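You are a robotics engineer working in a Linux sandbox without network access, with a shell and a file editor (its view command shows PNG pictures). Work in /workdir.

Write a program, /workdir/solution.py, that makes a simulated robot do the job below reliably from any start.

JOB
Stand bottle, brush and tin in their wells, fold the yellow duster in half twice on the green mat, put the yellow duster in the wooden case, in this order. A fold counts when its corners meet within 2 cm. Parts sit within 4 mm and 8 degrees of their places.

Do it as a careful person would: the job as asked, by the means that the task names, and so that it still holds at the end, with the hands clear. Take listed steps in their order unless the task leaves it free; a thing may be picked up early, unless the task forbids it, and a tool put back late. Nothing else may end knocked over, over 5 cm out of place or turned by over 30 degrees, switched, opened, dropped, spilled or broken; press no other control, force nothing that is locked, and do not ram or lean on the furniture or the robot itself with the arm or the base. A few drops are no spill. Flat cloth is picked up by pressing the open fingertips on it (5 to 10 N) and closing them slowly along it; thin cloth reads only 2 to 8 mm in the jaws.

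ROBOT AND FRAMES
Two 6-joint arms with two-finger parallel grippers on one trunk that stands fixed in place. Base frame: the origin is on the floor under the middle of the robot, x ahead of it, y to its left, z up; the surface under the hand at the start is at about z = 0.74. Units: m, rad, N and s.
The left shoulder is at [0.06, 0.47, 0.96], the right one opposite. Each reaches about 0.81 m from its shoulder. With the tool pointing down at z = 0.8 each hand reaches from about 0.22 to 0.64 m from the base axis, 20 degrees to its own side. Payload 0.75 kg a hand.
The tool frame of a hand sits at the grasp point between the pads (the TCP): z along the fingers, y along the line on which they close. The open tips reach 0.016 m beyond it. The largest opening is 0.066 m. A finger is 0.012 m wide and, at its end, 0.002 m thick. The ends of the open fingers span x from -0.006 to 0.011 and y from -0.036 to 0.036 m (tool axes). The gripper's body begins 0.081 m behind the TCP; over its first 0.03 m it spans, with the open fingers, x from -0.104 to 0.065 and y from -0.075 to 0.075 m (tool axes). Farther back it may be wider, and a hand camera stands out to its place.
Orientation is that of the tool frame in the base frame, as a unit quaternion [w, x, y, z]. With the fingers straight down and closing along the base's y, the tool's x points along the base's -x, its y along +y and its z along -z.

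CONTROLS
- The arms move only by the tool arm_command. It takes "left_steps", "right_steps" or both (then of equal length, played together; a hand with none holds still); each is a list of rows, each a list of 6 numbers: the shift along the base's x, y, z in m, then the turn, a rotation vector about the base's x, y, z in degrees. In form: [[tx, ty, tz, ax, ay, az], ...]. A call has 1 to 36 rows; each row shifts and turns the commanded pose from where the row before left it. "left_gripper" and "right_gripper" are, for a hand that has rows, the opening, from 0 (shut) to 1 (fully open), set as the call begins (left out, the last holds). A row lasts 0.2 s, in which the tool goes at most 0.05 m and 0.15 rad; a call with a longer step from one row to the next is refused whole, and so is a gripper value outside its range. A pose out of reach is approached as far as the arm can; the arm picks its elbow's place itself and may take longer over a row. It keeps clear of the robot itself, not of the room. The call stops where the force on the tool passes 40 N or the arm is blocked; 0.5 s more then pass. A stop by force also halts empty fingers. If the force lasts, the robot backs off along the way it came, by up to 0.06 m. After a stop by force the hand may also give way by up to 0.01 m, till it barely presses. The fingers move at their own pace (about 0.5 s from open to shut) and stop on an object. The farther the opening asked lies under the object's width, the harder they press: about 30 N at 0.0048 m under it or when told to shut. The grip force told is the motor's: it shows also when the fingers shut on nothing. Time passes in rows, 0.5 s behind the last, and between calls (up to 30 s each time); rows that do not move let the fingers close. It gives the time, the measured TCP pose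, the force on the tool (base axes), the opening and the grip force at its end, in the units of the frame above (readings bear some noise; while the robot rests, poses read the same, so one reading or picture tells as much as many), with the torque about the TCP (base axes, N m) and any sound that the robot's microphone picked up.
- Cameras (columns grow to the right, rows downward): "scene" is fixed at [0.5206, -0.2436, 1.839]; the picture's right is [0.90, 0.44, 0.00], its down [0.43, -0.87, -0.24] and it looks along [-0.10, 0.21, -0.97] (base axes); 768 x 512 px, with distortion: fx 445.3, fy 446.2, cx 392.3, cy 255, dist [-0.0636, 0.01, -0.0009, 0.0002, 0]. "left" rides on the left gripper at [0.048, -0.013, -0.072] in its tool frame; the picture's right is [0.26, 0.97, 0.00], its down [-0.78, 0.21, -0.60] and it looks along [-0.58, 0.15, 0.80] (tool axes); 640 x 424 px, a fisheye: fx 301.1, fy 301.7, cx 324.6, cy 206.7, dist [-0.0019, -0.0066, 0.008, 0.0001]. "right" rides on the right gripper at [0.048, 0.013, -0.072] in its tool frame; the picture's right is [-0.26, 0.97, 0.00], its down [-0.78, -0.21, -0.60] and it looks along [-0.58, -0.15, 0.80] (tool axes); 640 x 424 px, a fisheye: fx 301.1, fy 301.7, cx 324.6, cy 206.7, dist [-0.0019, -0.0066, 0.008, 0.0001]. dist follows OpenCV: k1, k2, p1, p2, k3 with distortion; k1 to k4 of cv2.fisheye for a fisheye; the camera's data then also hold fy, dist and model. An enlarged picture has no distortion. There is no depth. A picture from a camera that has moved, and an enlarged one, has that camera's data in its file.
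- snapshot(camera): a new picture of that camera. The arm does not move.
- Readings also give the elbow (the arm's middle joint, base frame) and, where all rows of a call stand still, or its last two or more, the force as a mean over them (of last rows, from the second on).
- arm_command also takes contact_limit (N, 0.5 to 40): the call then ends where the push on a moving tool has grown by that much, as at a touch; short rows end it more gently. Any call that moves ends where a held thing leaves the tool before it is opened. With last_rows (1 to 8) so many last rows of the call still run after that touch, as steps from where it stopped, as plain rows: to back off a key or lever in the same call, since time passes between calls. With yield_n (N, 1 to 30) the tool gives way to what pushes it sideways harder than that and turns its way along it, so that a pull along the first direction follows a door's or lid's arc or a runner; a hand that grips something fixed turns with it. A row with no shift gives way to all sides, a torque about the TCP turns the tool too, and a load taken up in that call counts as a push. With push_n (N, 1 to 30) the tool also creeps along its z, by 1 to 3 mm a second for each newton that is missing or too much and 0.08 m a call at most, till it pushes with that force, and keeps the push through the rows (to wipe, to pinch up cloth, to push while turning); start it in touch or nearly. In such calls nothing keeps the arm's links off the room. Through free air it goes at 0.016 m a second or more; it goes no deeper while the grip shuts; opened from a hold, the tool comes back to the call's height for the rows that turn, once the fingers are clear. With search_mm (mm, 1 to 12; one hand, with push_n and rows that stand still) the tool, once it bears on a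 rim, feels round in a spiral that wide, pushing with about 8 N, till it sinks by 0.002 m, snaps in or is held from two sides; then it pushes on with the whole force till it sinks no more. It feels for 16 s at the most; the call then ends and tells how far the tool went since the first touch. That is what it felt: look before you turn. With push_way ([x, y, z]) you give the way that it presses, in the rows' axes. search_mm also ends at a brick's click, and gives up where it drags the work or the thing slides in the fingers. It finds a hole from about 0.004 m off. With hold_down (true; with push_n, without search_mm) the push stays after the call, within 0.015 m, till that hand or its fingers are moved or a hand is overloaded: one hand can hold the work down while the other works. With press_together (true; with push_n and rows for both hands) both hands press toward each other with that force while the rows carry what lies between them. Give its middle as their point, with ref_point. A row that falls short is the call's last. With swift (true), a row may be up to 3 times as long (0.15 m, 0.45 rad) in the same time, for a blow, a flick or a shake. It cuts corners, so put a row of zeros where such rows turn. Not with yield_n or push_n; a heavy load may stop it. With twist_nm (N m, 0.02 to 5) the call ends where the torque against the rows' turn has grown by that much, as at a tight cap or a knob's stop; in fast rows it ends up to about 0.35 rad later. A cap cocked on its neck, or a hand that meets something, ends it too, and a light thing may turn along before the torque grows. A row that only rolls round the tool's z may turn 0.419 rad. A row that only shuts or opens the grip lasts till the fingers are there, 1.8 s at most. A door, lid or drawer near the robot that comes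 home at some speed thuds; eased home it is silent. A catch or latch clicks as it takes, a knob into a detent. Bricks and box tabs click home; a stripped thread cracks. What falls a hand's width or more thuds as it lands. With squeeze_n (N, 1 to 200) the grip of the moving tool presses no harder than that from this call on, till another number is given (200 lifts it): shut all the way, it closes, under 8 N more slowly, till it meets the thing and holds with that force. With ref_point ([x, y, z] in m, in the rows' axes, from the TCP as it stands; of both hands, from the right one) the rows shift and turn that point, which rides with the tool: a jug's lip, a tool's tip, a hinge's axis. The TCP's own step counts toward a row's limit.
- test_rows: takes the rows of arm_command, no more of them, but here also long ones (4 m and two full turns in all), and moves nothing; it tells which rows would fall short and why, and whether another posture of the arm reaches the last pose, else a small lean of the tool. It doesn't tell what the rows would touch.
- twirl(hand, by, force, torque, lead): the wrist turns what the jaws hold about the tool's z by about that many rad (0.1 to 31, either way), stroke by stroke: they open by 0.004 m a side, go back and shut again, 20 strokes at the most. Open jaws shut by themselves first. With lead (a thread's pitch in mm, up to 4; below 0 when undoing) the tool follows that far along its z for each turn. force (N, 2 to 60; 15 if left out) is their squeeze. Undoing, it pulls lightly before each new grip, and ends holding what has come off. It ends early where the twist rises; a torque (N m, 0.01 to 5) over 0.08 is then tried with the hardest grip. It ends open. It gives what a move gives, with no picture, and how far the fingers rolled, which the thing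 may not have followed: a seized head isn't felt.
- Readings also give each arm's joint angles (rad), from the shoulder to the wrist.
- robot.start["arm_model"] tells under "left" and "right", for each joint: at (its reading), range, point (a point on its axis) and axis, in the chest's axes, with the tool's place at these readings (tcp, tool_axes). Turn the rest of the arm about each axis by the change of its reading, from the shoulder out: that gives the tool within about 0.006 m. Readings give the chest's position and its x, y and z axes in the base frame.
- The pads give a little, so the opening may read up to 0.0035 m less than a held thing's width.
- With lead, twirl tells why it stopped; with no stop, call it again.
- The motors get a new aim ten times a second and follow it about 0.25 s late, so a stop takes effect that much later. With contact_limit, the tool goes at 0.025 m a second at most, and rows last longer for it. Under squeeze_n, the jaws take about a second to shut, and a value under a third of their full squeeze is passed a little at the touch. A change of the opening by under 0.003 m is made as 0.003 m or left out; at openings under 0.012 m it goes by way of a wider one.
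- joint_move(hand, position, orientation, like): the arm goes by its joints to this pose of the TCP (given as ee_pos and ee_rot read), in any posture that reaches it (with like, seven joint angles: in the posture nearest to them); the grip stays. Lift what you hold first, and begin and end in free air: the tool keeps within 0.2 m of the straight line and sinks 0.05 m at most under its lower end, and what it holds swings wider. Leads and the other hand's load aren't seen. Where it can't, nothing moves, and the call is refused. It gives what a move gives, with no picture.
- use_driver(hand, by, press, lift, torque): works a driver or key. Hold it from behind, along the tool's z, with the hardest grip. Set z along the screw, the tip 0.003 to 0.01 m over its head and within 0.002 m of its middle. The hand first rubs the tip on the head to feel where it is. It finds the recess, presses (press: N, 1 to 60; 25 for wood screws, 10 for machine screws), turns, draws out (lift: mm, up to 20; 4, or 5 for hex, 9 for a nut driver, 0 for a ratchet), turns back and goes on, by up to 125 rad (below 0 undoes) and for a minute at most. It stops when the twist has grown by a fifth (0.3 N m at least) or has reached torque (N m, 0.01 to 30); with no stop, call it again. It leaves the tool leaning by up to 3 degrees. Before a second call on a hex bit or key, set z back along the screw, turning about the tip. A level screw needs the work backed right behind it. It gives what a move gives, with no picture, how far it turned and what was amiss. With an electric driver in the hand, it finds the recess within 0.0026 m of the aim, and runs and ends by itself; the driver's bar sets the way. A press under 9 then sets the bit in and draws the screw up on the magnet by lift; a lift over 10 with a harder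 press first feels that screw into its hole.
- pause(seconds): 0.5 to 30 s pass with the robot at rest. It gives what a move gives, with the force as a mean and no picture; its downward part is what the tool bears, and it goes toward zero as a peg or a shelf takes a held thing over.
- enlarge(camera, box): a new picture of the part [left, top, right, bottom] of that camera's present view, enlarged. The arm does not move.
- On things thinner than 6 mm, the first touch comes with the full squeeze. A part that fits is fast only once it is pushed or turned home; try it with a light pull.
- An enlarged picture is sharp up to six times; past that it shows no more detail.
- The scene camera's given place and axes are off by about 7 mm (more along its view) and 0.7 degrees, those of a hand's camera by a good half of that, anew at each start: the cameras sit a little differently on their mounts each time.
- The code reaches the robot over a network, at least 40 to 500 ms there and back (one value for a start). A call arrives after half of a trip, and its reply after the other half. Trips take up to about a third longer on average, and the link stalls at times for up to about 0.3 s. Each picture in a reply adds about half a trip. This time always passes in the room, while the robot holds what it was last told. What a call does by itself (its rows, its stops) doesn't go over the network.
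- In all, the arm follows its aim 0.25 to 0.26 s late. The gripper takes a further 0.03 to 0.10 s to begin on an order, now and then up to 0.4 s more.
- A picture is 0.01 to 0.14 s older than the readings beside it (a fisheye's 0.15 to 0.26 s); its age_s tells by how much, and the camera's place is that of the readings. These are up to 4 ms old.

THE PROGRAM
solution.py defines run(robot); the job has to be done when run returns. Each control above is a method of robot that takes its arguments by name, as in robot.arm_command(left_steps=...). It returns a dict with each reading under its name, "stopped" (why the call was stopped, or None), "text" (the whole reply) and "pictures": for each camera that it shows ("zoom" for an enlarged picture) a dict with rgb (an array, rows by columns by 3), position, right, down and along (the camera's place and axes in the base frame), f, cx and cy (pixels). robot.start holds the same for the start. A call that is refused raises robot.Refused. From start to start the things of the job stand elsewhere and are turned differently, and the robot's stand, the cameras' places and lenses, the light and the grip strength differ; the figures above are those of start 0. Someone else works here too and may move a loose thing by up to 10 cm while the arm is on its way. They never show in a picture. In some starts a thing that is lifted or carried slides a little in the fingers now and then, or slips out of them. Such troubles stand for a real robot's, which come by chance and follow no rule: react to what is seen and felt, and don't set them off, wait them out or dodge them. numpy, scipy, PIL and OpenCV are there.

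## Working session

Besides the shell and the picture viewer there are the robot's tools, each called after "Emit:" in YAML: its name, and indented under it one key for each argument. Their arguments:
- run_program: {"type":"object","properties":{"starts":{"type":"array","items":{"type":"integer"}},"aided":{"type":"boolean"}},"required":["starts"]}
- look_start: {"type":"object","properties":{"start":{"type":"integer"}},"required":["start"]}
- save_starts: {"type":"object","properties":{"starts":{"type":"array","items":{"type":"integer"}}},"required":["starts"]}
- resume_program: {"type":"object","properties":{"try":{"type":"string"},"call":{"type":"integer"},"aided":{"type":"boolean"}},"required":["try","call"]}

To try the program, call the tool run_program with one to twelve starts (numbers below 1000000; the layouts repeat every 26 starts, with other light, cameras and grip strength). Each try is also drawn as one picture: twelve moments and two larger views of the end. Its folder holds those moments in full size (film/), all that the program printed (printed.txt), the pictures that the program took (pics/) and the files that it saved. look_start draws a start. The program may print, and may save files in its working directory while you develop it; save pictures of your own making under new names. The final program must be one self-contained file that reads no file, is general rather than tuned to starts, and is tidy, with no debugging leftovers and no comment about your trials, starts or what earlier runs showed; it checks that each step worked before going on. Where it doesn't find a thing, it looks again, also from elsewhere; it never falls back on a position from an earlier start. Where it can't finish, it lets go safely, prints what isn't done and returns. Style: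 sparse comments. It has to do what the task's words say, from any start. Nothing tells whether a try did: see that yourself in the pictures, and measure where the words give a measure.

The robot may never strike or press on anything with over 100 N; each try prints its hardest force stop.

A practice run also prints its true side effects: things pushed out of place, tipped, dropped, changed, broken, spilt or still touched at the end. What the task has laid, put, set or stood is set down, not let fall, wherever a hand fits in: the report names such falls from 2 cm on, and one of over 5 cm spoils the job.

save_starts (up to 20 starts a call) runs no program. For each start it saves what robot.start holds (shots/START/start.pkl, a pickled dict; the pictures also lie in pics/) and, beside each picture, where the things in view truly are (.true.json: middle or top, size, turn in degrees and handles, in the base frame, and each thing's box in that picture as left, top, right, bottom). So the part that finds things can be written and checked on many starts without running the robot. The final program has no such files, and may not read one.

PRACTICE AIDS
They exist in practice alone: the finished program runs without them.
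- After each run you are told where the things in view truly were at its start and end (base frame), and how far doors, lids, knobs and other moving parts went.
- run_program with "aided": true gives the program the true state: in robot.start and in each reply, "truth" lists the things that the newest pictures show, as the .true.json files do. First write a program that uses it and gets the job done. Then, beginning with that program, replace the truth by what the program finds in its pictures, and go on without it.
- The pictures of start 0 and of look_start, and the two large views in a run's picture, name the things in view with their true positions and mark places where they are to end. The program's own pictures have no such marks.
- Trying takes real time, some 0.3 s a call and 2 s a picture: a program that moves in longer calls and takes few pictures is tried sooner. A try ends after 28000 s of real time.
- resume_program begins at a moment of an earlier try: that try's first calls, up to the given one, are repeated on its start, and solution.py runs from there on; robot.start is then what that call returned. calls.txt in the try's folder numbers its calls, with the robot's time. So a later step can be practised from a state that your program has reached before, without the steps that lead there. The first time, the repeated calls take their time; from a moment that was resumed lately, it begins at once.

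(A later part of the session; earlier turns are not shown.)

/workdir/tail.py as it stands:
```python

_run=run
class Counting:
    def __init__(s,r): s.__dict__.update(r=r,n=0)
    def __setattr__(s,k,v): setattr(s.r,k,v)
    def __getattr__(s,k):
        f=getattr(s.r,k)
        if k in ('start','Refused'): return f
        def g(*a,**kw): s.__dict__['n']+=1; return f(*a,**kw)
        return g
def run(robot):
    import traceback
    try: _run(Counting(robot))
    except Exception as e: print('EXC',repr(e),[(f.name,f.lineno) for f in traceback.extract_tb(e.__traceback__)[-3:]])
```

```bash
cd /workdir && ls && wc -l src/*.py && cat mk.sh && cat src/f_cloth.py
```

```text
__pycache__
base.py
cache
cache.sh
counter
crop.py
cz.py
dev.py
e27.py
e28.py
e29.py
e30.py
e31.py
e32.py
e33.py
e34.py
e35.py
e36.py
e37.py
e38.py
e39.py
e40.py
e41.py
e42.py
e43.py
e43b.py
e44.py
e45.py
e46.py
e47.py
f2.py
film.py
kin.py
layouts.pkl
lg.py
lib0.py
mk.sh
mont.py
mp.py
old
p1.py
p2.py
p3.py
pics
pin.py
r1.py
r2.py
rg.py
rs.py
runs
shots
show.py
solution.py
sp.py
src
start0
t1.py
t10.py
t11.py
t12.py
t13.py
t14.py
t15.py
t16.py
t17.py
t18.py
t19.py
t2.py
t20.py
t21.py
t22.py
t3.py
t4.py
t5.py
t6.py
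t7.py
t8.py
t9.py
tail.py
v
zm.sh
  175 src/a_geom.py
  253 src/b_arm.py
  273 src/c_fit.py
  155 src/d_survey.py
  140 src/e_parts.py
  444 src/f_cloth.py
  327 src/g_wells.py
 1767 total
#!/bin/bash
cd /workdir; cat src/[a-y]_*.py dev.py "$@" tail.py > solution.py; python3 -m py_compile solution.py


# ---------------------------------------------------------------- the duster

EIGHTH = np.pi / 4


def clear_of_table(pose, gap=0.012):
    return pose + UP * max(0.0, TABLE + gap - (pose @ HAND_BODY)[:, 2].min())


def opened(mask, size):
    return cv2.morphologyEx(mask.astype(np.uint8), cv2.MORPH_OPEN, np.ones((size, size))) > 0


def grown(mask, size):
    return cv2.dilate(mask.astype(np.uint8), cv2.getStructuringElement(cv2.MORPH_ELLIPSE, (size, size))) > 0


def astride(arm, point, yaw, tilt):
    """The pose nearest to that heading and tilt with both open fingertips on the mat around the point, or None."""
    options = [(abs(more) + 4 * abs(turn), turn, tilt + more) for turn in np.linspace(-0.3, 0.3, 7)
               for more in np.arange(-0.6, 0.8, 0.04) if tilt + more < 0.8]
    for _, turn, tilt in sorted(options):
        pose = on_tips(point, tool_axes(yaw + turn, tilt), FULL_OPEN)
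        if slack(inverse(arm.side, pose)) > 0.09 and room([pose], HAND_BODY, []) > 0.008:
            return pose
    return None


class Outline:
    """The duster's outline on the mat around a point, and which parts of it are truly its edge."""

    def __init__(self, pic, middle, half, z=0.002):
        view = TopView(pic, middle - half, middle + half, TABLE + z, 0.001)
        red, warm, light = sample(tones(cv2.GaussianBlur(pic.rgb, (0, 0), 1)), view.pixels).transpose(2, 0, 1)
        open_view = view.seen & (sample(pic.hidden, view.pixels) == 0)
        green = open_view & (red < -0.08) & (warm > -0.05) & (light > 3.7)
        if green.sum() < 200:
            raise Trouble("the mat is not in sight")
        red, warm, light = (t - np.median(t[green]) for t in (red, warm, light))
        lit = view.seen & (light + (2 * red + warm) / 3 > np.where(open_view, -0.6, 0.1))
        not_mat = lit & (red > 0.06) & (red + warm + 0.6 * light.clip(0) > 0.3)
        yellow = opened(not_mat & (warm > 1.2 * red - 0.2), 3)
        cloth = opened(yellow | (not_mat & (light > 0.3) & grown(yellow, 13)), 3)
        cloth |= ~grown(~grown(cloth, 15), 15) & (red > 0.06)
        labels = cv2.connectedComponents(cloth.astype(np.uint8))[1]
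        worth = np.bincount(labels.ravel(), (warm.clip(0.05, 0.5) * cloth).ravel())
        if worth.max() < 20:
            raise Trouble("the duster is not in sight")
        self.pic = pic  #dev
        self.view, self.mask = view, (labels == worth.argmax()).astype(np.uint8)
        self.area = self.mask.sum() * view.cell ** 2
        rim = max(cv2.findContours(self.mask, cv2.RETR_EXTERNAL, cv2.CHAIN_APPROX_NONE)[0], key=len)[:, 0]
        mat = view.seen & (red < 0.1) & (np.abs(warm) < 0.25) & (light > np.where(open_view, -1.0, -0.5))
        other = opened(~mat & ~cloth, 3) | ~view.seen
        other[[0, -1]] = other[:, [0, -1]] = True
        self.sure = ~grown(other, 7)[rim[:, 1], rim[:, 0]]
        self.points = np.c_[view.low + rim[:, ::-1] * view.cell, np.full(len(rim), TABLE)]

    def box(self, yaw):
        """The heading nearest to yaw of the outline's sides, and its corners from the near left, anticlockwise."""
        yaw += wrap(np.radians(cv2.minAreaRect(self.points[:, :2].astype(np.float32))[2]) - yaw, np.pi / 2)
        return yaw, np.array([self.points[(self.points @ flat(yaw + k * EIGHTH)).argmax()] for k in (3, -3, -1, 1)])

    def corner(self, near, out, reach=0.035, tucked=False):
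        """The corner that points out. Where its tip is tucked under, the place of that tip."""
        offsets, across = self.points - near, np.cross(UP, out)
        ahead = np.where(norm(offsets) < reach, offsets @ out, -1)
        i = ahead.argmax()
        if not self.sure[i] or norm(offsets[i]) > reach - 0.003:
            return None
        sides = (self.points[(ahead > ahead[i] - 0.005) & (norm(offsets - offsets[i]) < 0.04)] - self.points[i]) @ across
        self.blunt = np.ptp(sides) / 2 - 0.005
        if self.blunt < 0.005 or not tucked:
            return self.points[i] + out * 0.001
        return self.points[i] + across * (sides.min() + sides.max()) / 2 - out * self.blunt * 0.7

    def square(self, near, ways, span=(0.015, 0.1), reach=0.03):
        """Where two edges meet that run from about near along the two ways, and how far they are turned."""
        points = self.points[self.sure]
        corner, turn = near, 0.0
        for width in (reach, 0.012, 0.006, 0.004):
            a, b = (rot_z(turn) @ way for way in ways)
            rows, gaps = [], []
            for k, (along, across) in enumerate([(a, b), (b, a)]):
                run, off = (points - corner) @ along, (points - corner) @ across
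                on = (run > span[0]) & (run < span[1]) & (np.abs(off) < width)
                if on.sum() < 12:
                    return None, 0.0
                on &= np.abs(off - np.median(off[on])) < 0.008
                lever = run[on] * (np.cross(UP, along) @ across)
                rows.append(np.c_[np.tile(np.eye(2)[k], (on.sum(), 1)), lever])
                gaps.append(off[on])
            x = np.linalg.lstsq(np.vstack(rows + [[0, 0, 0.05]]), np.concatenate(gaps + [[0]]), rcond=None)[0]
            corner, turn = corner + x[0] * b + x[1] * a, turn + x[2]
        return corner, turn

    def edge(self, near, out, half=0.01, reach=0.04):
        """How far beyond near the edge that faces out lies."""
        offsets = self.points[self.sure] - near
        on = (np.abs(offsets @ np.cross(UP, out)) < half) & (np.abs(offsets @ out) < reach)
        return np.median(offsets[on] @ out) if on.sum() > 5 else None

    def hem(self, out):
        """The outward heading, near out, of the longest straight piece of the edge, and a point on it."""
        points, options = self.points[self.sure], []
        for yaw in out + np.radians(np.arange(-35, 36)):
            ahead = points @ flat(yaw)
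            on = ahead > ahead.max(initial=-1) - 0.006
            options.append((on.sum(), yaw, points[on]))
        count, yaw, points = max(options, key=lambda option: option[0])
        return (yaw, points.mean(0)) if count > 60 else None

    def covered(self, point, radius):
        """The share of a disc that the duster covers."""
        return self.mask[norm(self.view.points[..., :2] - point[:2]) < radius].mean()


class Duster:
    DEPTH = 0.022
    SLACK, WIDE = 0.02, -0.003
    HEM, YAW = np.array([0.402, 0.103, TABLE]), -0.95
    FOLD, SIDE = 0.136, 0.025

    def __init__(self, rig):
        self.rig, self.depth = rig, {arm: self.DEPTH for arm in rig.arms}

    def overview(self, middle, half):
        self.rig.aside()
        return Outline(self.rig.look(corners_of(middle, [half, half, 0])), middle, half)

    def outline(self, arm, near, half=0.12):
        try:
            self.pic = arm.look()  #dev
            self.o = Outline(self.pic, near, half); return self.o  #dev
            return Outline(arm.look(), near, half)
        except Trouble:
            return None

    def find_corner(self, arm, near, out, reach=0.035, tucked=False):
        outline = self.outline(arm, near)
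        return outline and outline.corner(near, out, reach, tucked)

    def scoop(self, goals):
        """Press the open fingers on the mat on both sides of a corner, and close them on it."""
        rig = self.rig
        rig.land(goals, {rig.left: 0.004, rig.right: 0.0028}, {arm: FULL_OPEN for arm in goals})
        for _ in range(4):
            widths = {arm: arm.width for arm in goals}
            rig.nudge({arm: np.zeros(3) for arm in goals}, 7, 0, grips={arm: 0 for arm in goals}, squeeze_n=30)
            if all(arm.width < 0.003 or width - arm.width < 0.001 for arm, width in widths.items()):
                break
        for arm in goals:
            arm.resync()
        print('scoop', ['%.0f:%.1f' % ((a.tip[2] - TABLE) * 1e3, a.width * 1e3) for a in goals])  #dev

    def around(self, arm, corner, inward, tilt, depth=DEPTH):
        pose = astride(arm, corner + flat(inward) * depth, inward, tilt)
        if pose is None:
            raise Trouble("a corner of the duster is out of reach")
        print('astride %.2f %.2f' % (wrap(heading(-pose.R[:, 0]) - inward), np.arcsin(-pose.R[2, 0])))  #dev
        return pose

    def holding(self, arm, corner, yaw, back=0.0):
        """The pose of a hand that holds its corner of the hem, with the duster lying toward yaw."""
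        inward = yaw - arm.sign * EIGHTH
        return arm.reach(corner + flat(inward) * self.depth[arm], tool_axes(inward, 0.14 - back))

    def hem_ends(self, middle, yaw, width):
        return {arm: middle + flat(yaw + np.pi / 2) * arm.sign * width / 2 for arm in self.rig.arms}

    def carry_hem(self, route, step=0.03, back=0.0, **options):
        routes = {arm: [self.holding(arm, self.hem_ends(middle, yaw, self.width - self.SLACK)[arm], yaw, back)
                        for middle, yaw in route] for arm in self.rig.arms}
        if self.rig.move(routes, step, holding=True, **options) or min(arm.width for arm in routes) < 0.0003:
            raise Trouble("the duster slipped out of a hand")

    def take_hem(self, corners, yaw):
        rig = self.rig
        corners = dict(zip(rig.arms, corners))
        self.depth = {arm: self.DEPTH for arm in corners}
        rig.travel({arm: self.holding(arm, k, yaw) + UP * 0.045 for arm, k in corners.items()},
                   grips={arm: FULL_OPEN for arm in corners}, rest=1)
        todo, self.width = rig.arms, None
        for leeway in (0.0095, 0.013, 0.02):
            for arm in todo:
                seen = self.find_corner(arm, corners[arm], -flat(yaw - arm.sign * EIGHTH), 0.07)
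                if seen is None:
                    keep(self.pic, 'nocorner')  #dev
                    raise Trouble("a corner of the duster is not where it was seen")
                corners[arm] = seen
            self.width = self.width or norm(corners[rig.left] - corners[rig.right])
            self.scoop({arm: self.around(arm, corners[arm], yaw - arm.sign * EIGHTH, 0.14) for arm in todo})
            offsets = {arm: (arm.tip - k) @ rot_z(yaw - arm.sign * EIGHTH) for arm, k in corners.items()}
            print('at', [mm(o)[:2] for o in offsets.values()])  #dev
            todo = [arm for arm in todo if not 0.0005 < arm.width < 0.008 or abs(offsets[arm][1]) > leeway]
            if not todo:
                self.depth = {arm: offset[0] for arm, offset in offsets.items()}
                return corners[rig.left], corners[rig.right]
            rig.lift(todo, 0.045, grips={arm: FULL_OPEN for arm in todo}, rest=1)
        raise Trouble("the duster's corners could not be picked up")

    def lower_corners(self, middle, yaw):
        """The corners of the half that lies on the mat, if it lies smooth."""
        rig = self.rig
        self.carry_hem([(middle + flat(yaw) * 0.05 + UP * 0.07, yaw)], 0.015, back=0.3, rest=1)
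        outline = self.outline(rig.right, middle, 0.22)
        line = outline and outline.hem(yaw + np.pi)
        if line:
            yaw = line[0] - np.pi
            middle = middle + flat(yaw) * ((line[1] - middle) @ flat(yaw))
        below = {}
        for ahead, aside in [(0.028, 0), (0.022, -0.015), (0.022, 0.015), (0.045, 0)]:
            self.carry_hem([(middle + rot_z(yaw) @ [ahead, aside, 0.05], yaw)], 0.015, back=0.3, rest=1)
            for arm, near in self.hem_ends(middle, yaw, self.width).items():
                if below.get(arm) is None:
                    below[arm] = self.find_corner(arm, near, -flat(yaw - arm.sign * EIGHTH), 0.06, True)
                    keep(self.pic, f'below{arm.side[0]}'); print('blunt %.0f' % (getattr(self.o, 'blunt', 0) * 1e3))  #dev
            if all(k is not None for k in below.values()):
                width = norm(below[rig.left] - below[rig.right])
                k = true_corners(rig); self.k0 = k; print('below', ahead, aside, round(np.degrees(yaw)), mm(middle - self.HEM, yaw)[0], round((width - self.width) * 1e3), [mm(v - k[i], yaw)[:2] for v, i in zip(below.values(), (3, 2))])  #dev
                return below if -0.03 < width - self.width < 0.012 else None
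        print('below?')  #dev
        return None

    def first_fold(self, corners, yaw):
        """Hang the duster from its near corners, lay its lower half down, and bring the held corners back over it."""
        rig = self.rig
        drop = norm(corners[2:].mean(0) - corners[:2].mean(0)) - 1.5 * self.DEPTH
        a, b = self.take_hem(corners[:2], yaw)
        middle = (a + b) / 2
        hem, u, hang = self.HEM, flat(self.YAW), UP * (drop + 0.035)
        self.carry_hem([(middle + UP * 0.025, yaw)], 0.008, free=False)
        self.carry_hem([(middle + drop * (0.25 * flat(yaw) + 0.6 * UP), yaw),
                        ((middle + hem) / 2 + drop * 0.15 * flat(yaw) + hang, (yaw + self.YAW) / 2)])
        for _ in range(4):
            self.carry_hem([(hem - u * 0.08 + hang, self.YAW)], rest=5)
            route = [(-0.06, drop + 0.005), (-0.03, drop - 0.012), (0.01, drop - 0.022), (0.09, drop - 0.05),
                     (0.135, 0.11), (0.135, 0.09)]
            self.carry_hem([(hem + u * ahead + UP * high, self.YAW) for ahead, high in route], 0.02)
            below = self.lower_corners(hem + u * 0.04, self.YAW)
            if below:
                break
            self.carry_hem([(hem + u * 0.08 + UP * 0.12, self.YAW), (hem + u * 0.06 + hang, self.YAW)])
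        else:
            raise Trouble("the duster would not lie smooth")
        middle, across = (below[rig.left] + below[rig.right]) / 2, unit(below[rig.left] - below[rig.right])
        yaw = heading(across) - np.pi / 2
        goals = {rig.left: below[rig.left] + across * 0.001 + flat(yaw) * 0.003,
                 rig.right: below[rig.right] - across * 0.006 - flat(yaw) * 0.001}
        self.carry_hem([(middle + flat(yaw) * 0.01 + UP * 0.035, yaw), (middle + UP * 0.018, yaw)], 0.012)
        rig.settle({arm: self.holding(arm, k + UP * 0.014, yaw) for arm, k in goals.items()})
        rig.move({arm: [self.holding(arm, k + UP * 0.006, yaw)] for arm, k in goals.items()}, 0.006)
        print('off', [mm(a.pose.p - self.holding(a, k + UP * 0.006, yaw).p, yaw) for a, k in goals.items()]); gaps(rig, 'h1', yaw, [(0, 3), (1, 2)])  #dev
        rig.play({arm: [arm.q] * 4 for arm in goals}, grips={arm: [0.02, 0.034][self.V % 2] for arm in goals})
        rig.move({arm: [arm.aim - flat(yaw - arm.sign * EIGHTH) * 0.004 + UP * 0.02, arm.aim + UP * 0.06] for arm in goals},
                 0.01, False)
        gaps(rig, 'e1', yaw, [(0, 3), (1, 2)]); print('moved', [mm((rig.true - self.k0)[i], yaw)[:2] for i in (3, 2)])  #dev
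        return below, yaw

    def peel_route(self, arm, start, pivot, end, s, v, tilt, n=12):
        """The held corner swings about the pivot on a circle that leans toward the spine, turning over as it goes."""
        first, last = Pose(start, arm.aim.R), Pose(start, tool_axes(heading(s - v), -tilt))
        side = v * np.cos(0.58) + UP * np.sin(0.58)
        angles = [np.arctan2((p - pivot) @ v, (pivot - p) @ s) for p in (start, end)]

        def circle(t):
            angle = np.interp(t, [0, 1], angles)
            return pivot + 0.107 * (side * np.sin(angle) - s * np.cos(angle))

        route = []
        for t in np.linspace(0, 1, n + 1)[1:]:
            point = circle(t) + (start - circle(0)) * max(0, 1 - 3 * t) + (end - circle(1)) * max(0, 3 * t - 2)
            point = point + s * 0.025 * np.sin(min(2 * t, 1) * np.pi)
            route.append(clear_of_table(arm.reach(point, first.toward(last, min(1, 1.15 * t)).R)))
        return route

    def take_layers(self, arm, corner, inward):
        """Lift both layers at a corner of the folded duster. Returns where the corner lay."""
        rig = self.rig
        for attempt in range(4):
            rig.travel({arm: arm.reach(corner + inward * 0.018, tool_axes(heading(inward), 0.2)) + UP * 0.05},
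                       grips={arm: FULL_OPEN}, rest=1)
            corner = self.find_corner(arm, corner, -inward)
            if corner is None:
                raise Trouble("a corner of the duster is not where it was seen")
            keep(self.pic, f'before2{attempt}', true=true_corners(rig)); print('stair', mm(rig.true[1] - rig.true[2], heading(inward) + EIGHTH))  #dev
            pose = self.around(arm, corner, heading(inward), 0.75 - 0.15 * attempt, 0.019)
            arm.follow([pose + UP * 0.04])
            self.scoop({arm: pose})
            print('dep', mm(arm.tip - corner, heading(inward))[:2])  #dev
            arm.follow([pose + UP * 0.012], 0.008, free=False)
            arm.follow([pose + inward * 0.005 + UP * 0.03], 0.008, rest=1)
            outline = self.outline(arm, corner)
            keep(self.pic, f'up2{attempt}', true=true_corners(rig), corner=corner); gaps(rig, 'up2 %.2f' % (outline.covered(corner + inward * 0.014, 0.008) if outline else -1), heading(inward), [(1, 2)])  #dev
            if arm.width > 0.0005 and (outline is None or outline.covered(corner + inward * 0.014, 0.008) < 0.5):
                return corner
            arm.follow([pose + inward * 0.008 + UP * 0.006], 0.008)
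            arm.grip(0.02, 4)
            arm.follow([arm.aim + UP * 0.02, arm.aim + UP * 0.05], 0.01)
        raise Trouble("the two layers of the duster could not be picked up together")

    def from_above(self, near, *ways):
        try:
            outline = Outline(self.rig.look(corners_of(near, [0.1, 0.1, 0])), near, 0.1)
        except Trouble:
            return None
        return outline.square(near, ways, (0.015, 0.07))[0]

    def second_fold(self, corner, target):
        rig, arm, watcher = self.rig, self.rig.left, self.rig.right
        s = unit(target - corner)
        v = np.cross(s, UP)
        rig.travel({arm: arm.reach(target + (v - s) * 0.03 + UP * 0.08, tool_axes(heading(v - s), 0.1))},
                   grips={arm: FULL_OPEN}, rest=1)
        outline = self.outline(arm, target, 0.14)
        seen = outline and outline.square(target, (-s, v))[0]
        target = target if seen is None else seen
        k = true_corners(rig); keep(self.pic, 'tgt', true=k, target=target, s=s, v=v); print('G', seen is not None, mm(target - k[3], heading(s))[:2], mm(target - k[0], heading(s))[:2])  #dev
        rig.travel({arm: arm.reach(corner + unit(s + v) * 0.018, tool_axes(heading(s + v), 0.2)) + UP * 0.05})
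        before = self.from_above(target, -s, v)
        F = corner + v * 0.125; f0 = self.from_above(F, s, -v)  #dev
        corner = self.take_layers(arm, corner, unit(s + v))
        after = self.from_above(target, -s, v)
        f1 = self.from_above(F, s, -v); print('F', None if f0 is None or f1 is None else mm(f1 - f0, heading(s))[:2])  #dev
        print('shift', None if before is None or after is None else mm(after - before, heading(s))[:2], mm(rig.true[3] - k[3], heading(s))[:2])  #dev
        shift = v * -0.006 - s * 0.012 if before is None or after is None else after - before
        target = target + shift
        s = unit(target - corner)
        v = np.cross(s, UP)
        out = unit(s - v)
        route = self.peel_route(arm, corner + unit(s + v) * 0.02 + UP * 0.012, (corner + target) / 2,
                                target - s * 0.055 + v * 0.038 + UP * 0.035, s, v, 0.8)
        ends = [(0.014 - 1.13 * shift @ s, 0.015 - 1.7 * shift @ s, 0.03)]
        arm.follow(route, 0.015)
        arm.follow([clear_of_table(on_tips(target - s * a + v * b + UP * h, route[-1].R), 0.006) for a, b, h in ends], 0.005, rest=1)
        gaps(rig, 'held', heading(s), ALL); print('tip', mm(arm.tip - rig.true[3], heading(s))); keep(rig.look(cube(target + (v - s) * .065, [.11, .11, 0])), 'held')  #dev
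        at = arm.aim
        arm.grip(0.024, 6)
        arm.follow([at + out * 0.03 + UP * 0.003, at + out * 0.045 + UP * 0.025, at + out * 0.05 + UP * 0.07], 0.008)
        gaps(rig, 'e2', heading(s), ALL); keep(rig.look(cube(target + (v - s) * .065, [.11, .11, 0])), 'e2')  #dev
        self.smooth(target, out)
        gaps(rig, 'iron', heading(s), ALL); keep(rig.look(cube(target + (v - s) * .065, [.11, .11, 0])), 'iron')  #dev
        self.fix(target, s, v)  #dev
        self.pat(arm, target, out)
        return target, s, v

    def swivel(self, corner, out, by):
        """Turn the top layers about the far corner with a fingertip."""
        rig, arm, way = self.rig, self.rig.left, np.cross(UP, out)
        pose = arm.reach(corner - out * 0.04 + way * -by / 2 + UP * 0.004, tool_axes(heading(-out)))
        rig.travel({arm: pose + UP * 0.06}, grips={arm: 0})
        rig.land({arm: pose}, {arm: 0.0015})
        goal = arm.tip + way * by * 0.85
        for _ in range(4):
            left = (goal - arm.tip) * [1, 1, 0]
            if norm(left) > 0.0015:
                rig.nudge({arm: left}, int(norm(left) / 0.004) + 1)
        rig.lift([arm], 0.06)

    def smooth(self, corner, out):
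        """One fingertip pins the layers while the other strokes their tips outward."""
        rig, arm = self.rig, self.rig.left
        pin = corner - out * 0.055
        pose = self.clamp(pin + UP * 0.004, -out, 0.013, -0.09)
        rig.travel({arm: pose + UP * 0.06}, grips={arm: 0.013})
        rig.land({arm: pose}, {arm: 0.002})
        pin = arm.tip - out * arm.width / 2
        for opening in np.linspace(0.013, 0.064, 7)[1:]:
            ahead = (pin - arm.tip) @ out + opening / 2
            rig.nudge({arm: out * np.clip(ahead, 0, 0.008) + UP * 0.0004}, 1, 0, grips={arm: opening})
        print('pin', mm(arm.tip - out * arm.width / 2 - pin, heading(out)), arm.reading('force'))  #dev
        rig.lift([arm], 0.06)

    def pat(self, arm, corner, out):
        """Press the turned-up tips down."""
        axes = tool_axes(heading(-out))
        self.rig.travel({arm: arm.reach(corner - out * 0.03 + UP * 0.07, axes)}, grips={arm: 0})
        for inside in (0.028, 0.014):
            pose = arm.reach(corner - out * inside, axes)
            arm.follow([pose + UP * 0.03, pose - UP * 0.001], 0.008, rest=1)
            arm.follow([pose + UP * 0.03], 0.01, free=False)
        arm.follow([arm.aim + UP * 0.05])

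    def clamp(self, point, inward, width=0.0, lean=0.14):
        """The left hand's pose across an edge, with its inner fingertip at the point."""
        R = rot(np.cross(inward, UP) * lean)
        return self.rig.left.reach(point - R @ inward * width / 2, R @ tool_axes(heading(inward) + np.pi / 2))

    def sweep_up(self, point, inward, width):
        """The inner fingertip stays at the point while the outer one sweeps the edge up against it."""
        rig, arm = self.rig, self.rig.left
        rig.land({arm: self.clamp(point + UP * width * 0.14, inward, width)}, {arm: 0.004})
        for opening in [*np.arange(width - 0.005, 0.008, -0.005), 0.0]:
            ahead = (point - arm.tip) @ inward - max(opening, 0.004) / 2 + 0.001
            stops = [rig.nudge({arm: inward * np.clip(ahead, 0, 0.005) - UP * 0.00085 * (opening > 0.012)}, 1),
                     rig.nudge({arm: np.zeros(3)}, 1, 0, grips={arm: opening})]
            if any(stops) and opening > 0.01:
                rig.nudge({arm: -UP * 0.011})
        rig.nudge({arm: np.zeros(3)}, 2, 0)
        arm.resync()

    def take_stack(self, corner, s, v):
        """Lift all four layers at the open side. Returns where they are held."""
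        rig, arm = self.rig, self.rig.left
        for aside, depth in [(0.055, 0.024), (0.045, 0.024), (0.065, 0.022), (0.05, 0.027), (0.06, 0.02)]:
            edge, width = corner - s * aside, depth + 0.012
            rig.travel({arm: self.clamp(edge + v * (depth - 0.01) + UP * 0.05, v, width)}, grips={arm: width}, rest=1)
            outline = self.outline(arm, edge)
            edge = edge - v * ((outline and outline.edge(edge, -v, 0.02)) or 0)
            point = edge + v * depth
            keep(self.pic, 'before3')  #dev
            self.sweep_up(point, v, width)
            gaps(rig, 'shut %.1f' % (arm.width * 1e3), heading(s), ALL)  #dev
            if arm.width > 0.002:
                arm.follow([self.clamp(point + UP * 0.012, v), self.clamp(point + v * 0.012 + UP * 0.028, v)], 0.008,
                           free=False, rest=1)
                outline = self.outline(arm, edge)
                left = outline.covered(edge - s * 0.012 + v * 0.008, 0.006) if outline else 0
                keep(self.pic, 'up3', edge=edge, s=s, v=v); k = true_corners(rig); print('up3 %.2f' % left, [mm(x - TABLE)[2] for x in k])  #dev
                if left < 0.5 and arm.width > 0.001:
                    return point
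                arm.follow([self.clamp(point + UP * 0.006, v)], 0.008)
            arm.grip(0.03, 4)
            arm.follow([arm.aim - v * 0.008 + UP * 0.015, arm.aim - v * 0.012 + UP * 0.05], 0.01, free=False)
        raise Trouble("the folded duster could not be picked up whole")

    def stow(self, corner, s, v, case):
        """Draw the folded duster by its open side over the wall into the case."""
        rig, arm = self.rig, self.rig.left
        at, facing = self.take_stack(corner, s, v) - v * 0.015, heading(-v)
        way, middle, route = case.R[:, 1], case @ [-0.025, 0, 0], []
        profile = np.array([(-0.18, 0.04, 0.3), (-0.12, 0.05, 0.45), (0.0, 0.05, 0.45), (0.035, 0.045, 0.35), (0.05, 0.016, 0.2)])
        while (at - middle) @ way < 0.035:
            lead = np.clip(wrap(heading(middle + way * ((at - middle) @ way + 0.09) - at) - facing), -0.9, 0.9)
            at, facing = at + flat(facing + lead) * 0.01, facing + 0.01 * np.sin(lead) / 0.085
            high, lean = (np.interp((at - middle) @ way, profile[:, 0], profile[:, i]) for i in (1, 2))
            route.append(self.clamp(at + UP * high, -flat(facing), 0, lean))
        arm.follow(route + [self.clamp(middle + way * 0.05 + UP * 0.016, -way, 0, 0.2)], 0.012, holding=True, rest=1)
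        keep(arm.look(), 'in'); gaps(rig, 'in', case.yaw, ALL)  #dev
        arm.grip(0.022, 5)
        arm.follow([arm.aim + UP * 0.02, arm.aim + UP * 0.09], 0.01)
        gaps(rig, 'CASE', case.yaw, ALL)  #dev
```

```bash
cd /workdir && cat src/a_geom.py src/b_arm.py
```

```text
import cv2
import numpy as np
from scipy.optimize import least_squares
from scipy.spatial.transform import Rotation

TABLE = 0.74
UP = np.array([0.0, 0.0, 1.0])
SHOULDER = {"left": np.array([0.06, 0.47, 0.96]), "right": np.array([0.06, -0.47, 0.96])}
UPPER_ARM, ELBOW_KINK = np.hypot(0.3, 0.06), np.arctan2(0.06, 0.3)
FOREARM, HAND = 0.3, 0.1997


class Trouble(Exception):
    """A step that could not be done."""


# ---------------------------------------------------------------- geometry

def unit(v):
    return v / (np.linalg.norm(v, axis=-1, keepdims=True) + 1e-12)


def norm(v):
    return np.linalg.norm(v, axis=-1)


def rot(v):
    return cv2.Rodrigues(np.asarray(v, float))[0]


def rotvec(R):
    return Rotation.from_matrix(R).as_rotvec()


def rot_y(a):
    c, s = np.cos(a), np.sin(a)
    return np.array([[c, 0, s], [0, 1, 0], [-s, 0, c]])


def rot_z(a):
    c, s = np.cos(a), np.sin(a)
    return np.array([[c, -s, 0], [s, c, 0], [0, 0, 1]])


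def wrap(a, period=2 * np.pi):
    return (a + period / 2) % period - period / 2


def heading(v):
    return np.arctan2(v[1], v[0])


def flat(a):
    return np.array([np.cos(a), np.sin(a), 0.0])


def at_height(p, z):
    return np.array([p[0], p[1], z])


class Pose:
    def __init__(self, p=(0, 0, 0), R=np.eye(3)):
        self.p, self.R = np.array(p, float), np.array(R, float)

    def __matmul__(self, other):
        if isinstance(other, Pose):
            return Pose(self.p + self.R @ other.p, self.R @ other.R)
        return np.asarray(other, float) @ self.R.T + self.p

    def __add__(self, shift):
        return Pose(self.p + shift, self.R)

    def __sub__(self, shift):
        return Pose(self.p - shift, self.R)

    def inv(self):
        return Pose(-self.R.T @ self.p, self.R.T)

    def nudged(self, x):
        return Pose(self.p + x[:3], rot(x[3:6]) @ self.R)

    def gap(self, other):
        return np.r_[other.p - self.p, rotvec(other.R @ self.R.T)]

    def toward(self, other, t):
        return self.nudged(self.gap(other) * t)

    @property
    def yaw(self):
        return heading(self.R[:, 0])

    @property
    def lean(self):
        return np.arccos(np.clip(self.R[2, 2], -1, 1))


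def tool_axes(yaw, tilt=0.0):
    """Fingers closing level and across the heading yaw, leaning toward it by tilt."""
    return rot_z(yaw) @ rot_y(-tilt) @ np.diag([-1.0, 1.0, -1.0])


def forward(side, q):
    R = rot_z(q[0])
    p = SHOULDER[side] + R @ rot_y(q[1]) @ [0.06, 0, 0.3]
    R = R @ rot_y(q[1] + q[2])
    p = p + R[:, 2] * FOREARM
    R = R @ rot_z(q[3]) @ rot_y(q[4]) @ rot_z(q[5])
    return Pose(p + R[:, 2] * HAND, R)


def inverse(side, pose):
    """Joint angles for a pose; out of reach, those of the stretched arm."""
    w = pose.p - pose.R[:, 2] * HAND - SHOULDER[side]
    waist, r = heading(w), np.hypot(w[0], w[1])
    bend = np.arccos(np.clip((w @ w - UPPER_ARM ** 2 - FOREARM ** 2) / (2 * UPPER_ARM * FOREARM), -1, 1))
    lift = np.arctan2(r, w[2]) - np.arctan2(FOREARM * np.sin(bend), UPPER_ARM + FOREARM * np.cos(bend))
    M = (rot_z(waist) @ rot_y(lift + bend)).T @ pose.R
    return np.array([waist, lift - ELBOW_KINK, bend + ELBOW_KINK, np.arctan2(M[1, 2], M[0, 2]),
                     np.arccos(np.clip(M[2, 2], -1, 1)), np.arctan2(M[2, 1], -M[2, 0])])


class Picture:
    def __init__(self, data):
        self.rgb = np.asarray(data["rgb"])
        u, _, v = np.linalg.svd(np.array([data["right"], data["down"], data["along"]], float).T)
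        self.told = self.pose = Pose(data["position"], u @ v)
        self.focal = np.array([data["f"], data.get("fy", data["f"])], float)
        self.middle = np.array([data["cx"], data["cy"]], float)
        self.model = data.get("model")
        self.dist = np.array(data.get("dist", np.zeros(5)), float)
        self.size = np.array(self.rgb.shape[1::-1])
        self.hidden = np.zeros(self.rgb.shape[:2], np.uint8)

    def project(self, points, pose=None):
        pose = pose or self.pose
        c = (np.asarray(points, float) - pose.p) @ pose.R
        xy, z = c[..., :2], c[..., 2:]
        if self.model == "fisheye":
            r = norm(xy)[..., None] + 1e-12
            t = np.arctan2(r, z)
            xy = xy / r * t * (1 + np.polyval(np.r_[self.dist[3::-1], 0], t * t))
        else:
            xy = xy / np.maximum(z, 1e-3)
            if self.dist.any():
                k1, k2, p1, p2, k3 = self.dist
                r2 = (xy ** 2).sum(-1, keepdims=True)
                skew = 2 * xy * (xy @ [p2, p1])[..., None] + r2 * [p2, p1]
                xy = xy * (1 + np.polyval([k3, k2, k1, 0], np.minimum(r2, 1.5))) + skew
        return xy * self.focal + self.middle

    def rays(self, pixels):
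        pixels = np.asarray(pixels, float)
        q = ((pixels - self.middle) / self.focal).reshape(-1, 1, 2)
        if self.model == "fisheye":
            q = cv2.fisheye.undistortPoints(q, np.eye(3), self.dist[:4])
        elif self.dist.any():
            q = cv2.undistortPoints(q, np.eye(3), self.dist)
        d = np.c_[q.reshape(-1, 2), np.ones(len(q))] @ self.pose.R.T
        return unit(d).reshape(pixels.shape[:-1] + (3,))

    def on_plane(self, pixels, z):
        d = self.rays(pixels)
        return self.pose.p + d * (z - self.pose.p[2]) / np.minimum(d[..., 2:], -1e-3)

    def holds(self, pixels, margin=0):
        inside = ((pixels >= margin) & (pixels <= self.size - 1 - margin)).all(-1)
        if self.model == "fisheye":
            inside &= norm(pixels - self.middle) < 315 - margin
        return inside

    def box(self, points, margin=0):
        uv = self.project(points)
        low = np.clip(uv.min(0) - margin, 0, self.size - 24)
        high = np.clip(uv.max(0) + margin, low + 24, self.size)
        return [int(v) for v in np.r_[low, high]]


# ---------------------------------------------------------------- arms

JOINT_PLAY = np.array([0.5, 0.5, 1.0, 2.0, 2.0, 3.0]) / 1e3
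FULL_OPEN = 0.066


def friction_leads(q):
    """How far the command has to lead joints that turn back, and joints that turn ahead."""
    wrist = UPPER_ARM * np.sin(q[1] + ELBOW_KINK) + FOREARM * np.sin(q[1] + q[2])
    hand = HAND * (np.sin(q[1] + q[2]) * np.cos(q[4]) + np.cos(q[1] + q[2]) * np.sin(q[4]) * np.cos(q[3]))
    return np.array([[-2.0, -3 - 74 * wrist - 23 * hand, -14.0, -3.0, -3.5, -3.5],
                     [1.5, 9 - 26 * wrist - 25 * hand, -1.0, 3.0, 3.5, 3.0]]) / 1e3


def slack(q):
    """How far a posture is from the stretched arm, the straight wrist and the joints' ends (rad)."""
    return min(q[2] - 0.45, 2.95 - q[2], q[4] - 0.28, 2.15 - q[4], 2.9 - abs(q[3]), 3.0 - abs(q[5]), 1.25 - q[1])


def tip_offset(R, width=0.0):
    """From the TCP to the middle of the fingertips, at the height of their lowest corner."""
    tips = np.array([[x, y * width / 2, 0.016] for x in (-0.0015, 0.0085) for y in (-1, 1)]) @ R.T
    return at_height(tips.mean(0), tips[:, 2].min())


def on_tips(point, R, width=0.0):
    return Pose(point - tip_offset(R, width), R)


class Arm:
    """One arm. Poses and joint angles are the true ones: the readings corrected by the surveyed offsets."""

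    def __init__(self, rig, side):
        self.rig, self.side = rig, side
        self.sign = 1 if side == "left" else -1
        self.offsets, self.mount_error = np.zeros(6), np.zeros(6)
        self.mount = self.read.inv() @ Picture(rig.state["pictures"][side]).told
        self.way, self.learned = np.zeros(6), np.zeros((2, 6))
        self.command, self.q, self.rests = self.read, self.joints, 0

    def reading(self, name):
        return self.rig.state[f"{self.side}_{name}"]

    @property
    def read(self):
        w, x, y, z = self.reading("ee_rot")
        return Pose(self.reading("ee_pos"), Rotation.from_quat([x, y, z, w]).as_matrix())

    @property
    def joints(self):
        return inverse(self.side, self.read) + self.offsets

    @property
    def pose(self):
        return forward(self.side, self.joints)

    @property
    def aim(self):
        return forward(self.side, self.q)

    @property
    def width(self):
        return self.reading("grip_width")

    @property
    def tip(self):
        pose = self.pose
        return pose.p + tip_offset(pose.R, self.width)

    @property
    def camera(self):
        return self.mount.nudged(self.mount_error)

    def rebase(self, learn=True):
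        """Take up the path from where the arm has got to; a free arm also shows its friction."""
        self.q = self.joints
        back, ahead = friction_leads(self.q)
        if learn and np.abs(self.way[1:3]).min() == 1:
            self.rests += 1
            due = forward(self.side, self.q - self.offsets + back + (ahead - back) * (self.way + 1) / 2)
            self.command = self.command.toward(due, 1 / self.rests)
        lead = inverse(self.side, self.command) + self.offsets - self.q
        back, ahead = np.array([back, ahead]) + self.learned
        way = 2 * (lead - back) / np.maximum(ahead - back, 1e-3) - 1
        if learn:
            way = np.where(np.abs(self.way) == 1, self.way * 2, way)
            self.learned += [(way < -1) * (lead - back), (way > 1) * (lead - ahead)]
            wider, most = self.learned[1] - self.learned[0], 0.4 * np.diff(friction_leads(self.q), axis=0)[0]
            excess = wider - np.clip(wider, -most, most)
            self.learned += [excess * (way >= 0), -excess * (way < 0)]
        self.way = np.clip(way, -1, 1)

    def resync(self):
        self.command, self.rests = self.read, 1
        self.learned[:] = 0
        self.rebase(learn=False)

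    def commands(self, path):
        out = []
        for q in path:
            self.way = np.clip(self.way + (q - self.q) / JOINT_PLAY, -1, 1)
            self.q = q
            back, ahead = friction_leads(q) + self.learned
            out.append(forward(self.side, q - self.offsets + back + (ahead - back) * (self.way + 1) / 2))
        return out

    def reach(self, point, R, width=0.0, quiet=False):
        """A pose with the fingertips at the point, leaning away from R only as far as the reach demands."""
        axis = np.cross(UP, flat(heading(SHOULDER[self.side] - point)))
        best, most = None, -np.inf
        for lean in sorted(np.arange(-0.4, 0.85, 0.025), key=abs):
            pose = on_tips(point, rot(axis * lean) @ R, width)
            room = slack(inverse(self.side, pose))
            if room > 0.12:
                return pose
            if room > most:
                best, most = pose, room
        quiet or print('out of reach', self.side, point, most)  #dev
        return best

    def swing(self, pose, step=0.04):
        """Joint path straight through joint space."""
        goal = inverse(self.side, pose)
        fine = [forward(self.side, q) for q in np.linspace(self.q, goal, 9)]
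        gaps = np.array([a.gap(b) for a, b in zip(fine, fine[1:])])
        n = int(8 * max(norm(gaps[:, :3]).max() / step, norm(gaps[:, 3:]).max() / min(0.13, 4 * step))) + 1
        return list(np.linspace(self.q, goal, n + 1)[1:])

    def follow(self, poses, step=0.04, **options):
        return self.rig.move({self: poses}, step, **options)

    def grip(self, width, rows=1, **options):
        return self.rig.play({self: [self.q] * rows}, grips={self: width}, **options)

    def look(self):
        pic = Picture(self.rig.robot.snapshot(camera=self.side)["pictures"][self.side])
        pic.q = inverse(self.side, pic.told @ self.mount.inv())
        pic.tool = forward(self.side, pic.q + self.offsets)
        pic.pose = pic.tool @ self.camera
        pic.hidden = finger_mask(pic, self.width)
        return pic


class Rig:
    def __init__(self, robot):
        self.robot, self.state = robot, robot.start
        self.left, self.right = self.arms = Arm(self, "left"), Arm(self, "right")
        self.overview = Picture(robot.start["pictures"]["scene"])

    def send(self, rows, grips=None, **options):
        """Run rows of [shift, turn]; returns why they were stopped, or None."""
        options.update({arm.side + "_gripper": float(np.clip(w / FULL_OPEN, 0, 1)) for arm, w in (grips or {}).items()})
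        steps = {arm.side + "_steps": [[round(float(v), 7) for v in np.r_[g[:3], np.degrees(g[3:])]] for g in gaps]
                 for arm, gaps in rows.items()}
        for i in range(0, len(next(iter(rows.values()))), 36):
            self.state = self.robot.arm_command(**{name: r[i:i + 36] for name, r in steps.items()}, **options)
            if self.state["stopped"]:
                print('STOP', self.state["stopped"][11:90])  #dev
                for arm in rows:
                    arm.resync()
                return self.state["stopped"]
        return None

    def play(self, paths, rest=0, holding=False, **options):
        """Run joint paths side by side. Unless something is held, go on where a thing leaves the fingers."""
        n = max(len(path) for path in paths.values()) + rest
        paths = {arm: path + path[-1:] * (n - len(path)) for arm, path in paths.items()}
        for _ in range(3):
            rows = {arm: [] for arm in paths}
            for poses in zip(*[arm.commands(path) for arm, path in paths.items()]):
                gaps = [arm.command.gap(pose) for arm, pose in zip(paths, poses)]
                parts = int(max(max(norm(g[:3]) / 0.049, norm(g[3:]) / 0.147) for g in gaps)) + 1
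                for arm, pose, gap in zip(paths, poses, gaps):
                    rows[arm] += [gap / parts] * parts
                    arm.command = pose
            stop = self.send(rows, **options)
            if not stop or holding or "left the tool" not in stop:
                break
            done = sum(norm(np.array(path) - arm.q) for arm, path in paths.items()).argmin()
            paths = {arm: path[done:] for arm, path in paths.items()}
        return stop

    def move(self, routes, step=0.03, free=True, **options):
        """Straight lines through the poses, the arms keeping in step."""
        if free:
            for arm in routes:
                arm.rebase()
        paths, last = {arm: [] for arm in routes}, [arm.aim for arm in routes]
        for poses in zip(*routes.values()):
            gaps = [a.gap(b) for a, b in zip(last, poses)]
            n = int(max(max(norm(g[:3]) / step, norm(g[3:]) / 0.1) for g in gaps)) + 1
            for arm, start, gap in zip(routes, last, gaps):
                paths[arm] += [inverse(arm.side, start.nudged(gap * (i + 1) / n)) for i in range(n)]
            last = poses
        return self.play(paths, **options)

    def nudge(self, gaps, n=2, rest=1, **options):
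        """Shift and turn the commands as they stand, keeping the press of arms that are in touch."""
        gaps = {arm: np.r_[gap, np.zeros(6 - len(gap))] for arm, gap in gaps.items()}
        n = max(n, int(max(max(norm(g[:3]) / 0.04, norm(g[3:]) / 0.12) for g in gaps.values())) + 1)
        for arm, gap in gaps.items():
            arm.command, arm.q = arm.command.nudged(gap), inverse(arm.side, arm.aim.nudged(gap))
        return self.send({arm: [gap / n] * n + [0 * gap] * rest for arm, gap in gaps.items()}, **options)

    def settle(self, goals, within=0.002, tries=2, **options):
        for _ in range(tries):
            if max(norm(arm.pose.p - pose.p) for arm, pose in goals.items()) > within:
                self.move({arm: [pose] for arm, pose in goals.items()}, 0.008, **options)

    def land(self, goals, press, grips=None):
        """Set the fingertips down at the goals, make sure that they touch, and press by aiming deeper."""
        self.move({arm: [pose + UP * 0.035, pose + UP * 0.014] for arm, pose in goals.items()}, grips=grips)
        self.move({arm: [pose + UP * 0.012, pose + UP * 0.004] for arm, pose in goals.items()}, 0.004)
        for arm in goals:
            arm.rebase()
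        self.nudge({arm: arm.pose.gap(pose) for arm, pose in goals.items()}, 3, 1)
        sinking = list(goals)
        for _ in range(4):
            heights = {arm: arm.tip[2] for arm in sinking}
            self.nudge({arm: -UP * press[arm] for arm in sinking}, 2, 1)
            print('land', ['%.1f>%.1f F%.0f' % ((z - TABLE) * 1e3, (a.tip[2] - TABLE) * 1e3, a.reading('force')[2]) for a, z in heights.items()])  #dev
            sinking = [arm for arm, z in heights.items() if z - arm.tip[2] > 0.25 * press[arm]]
            if not sinking:
                break

    def lift(self, arms, height, **options):
        for arm in arms:
            arm.q = arm.joints
        self.move({arm: [arm.aim + UP * 0.004, arm.aim + UP * 0.012] for arm in arms}, 0.006, False, **options)
        return self.move({arm: [arm.aim + UP * (height - 0.012)] for arm in arms}, 0.02, False, **options)

    def travel(self, goals, step=0.04, **options):
        for arm in goals:
            arm.rebase()
        return self.play({arm: arm.swing(pose, step) for arm, pose in goals.items()}, **options)

    def aside(self, *arms):
        return self.travel({a: Pose([0.3, a.sign * 0.5, 0.98], tool_axes(-a.sign * 0.3)) for a in arms or self.arms})

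    def park(self, *arms, **options):
        return self.travel({a: Pose([0.24, a.sign * 0.66, 1.0], tool_axes(a.sign * 0.3)) for a in arms or self.arms},
                           **options)

    def look(self, points=None):
        """A picture from the scene camera, enlarged on the points if there are any."""
        if points is None:
            pic = Picture(self.robot.snapshot(camera="scene")["pictures"]["scene"])
        else:
            pic = Picture(self.robot.enlarge(camera="scene", box=self.overview.box(points, 3))["pictures"]["zoom"])
        pic.pose = self.overview.pose
        return pic
```

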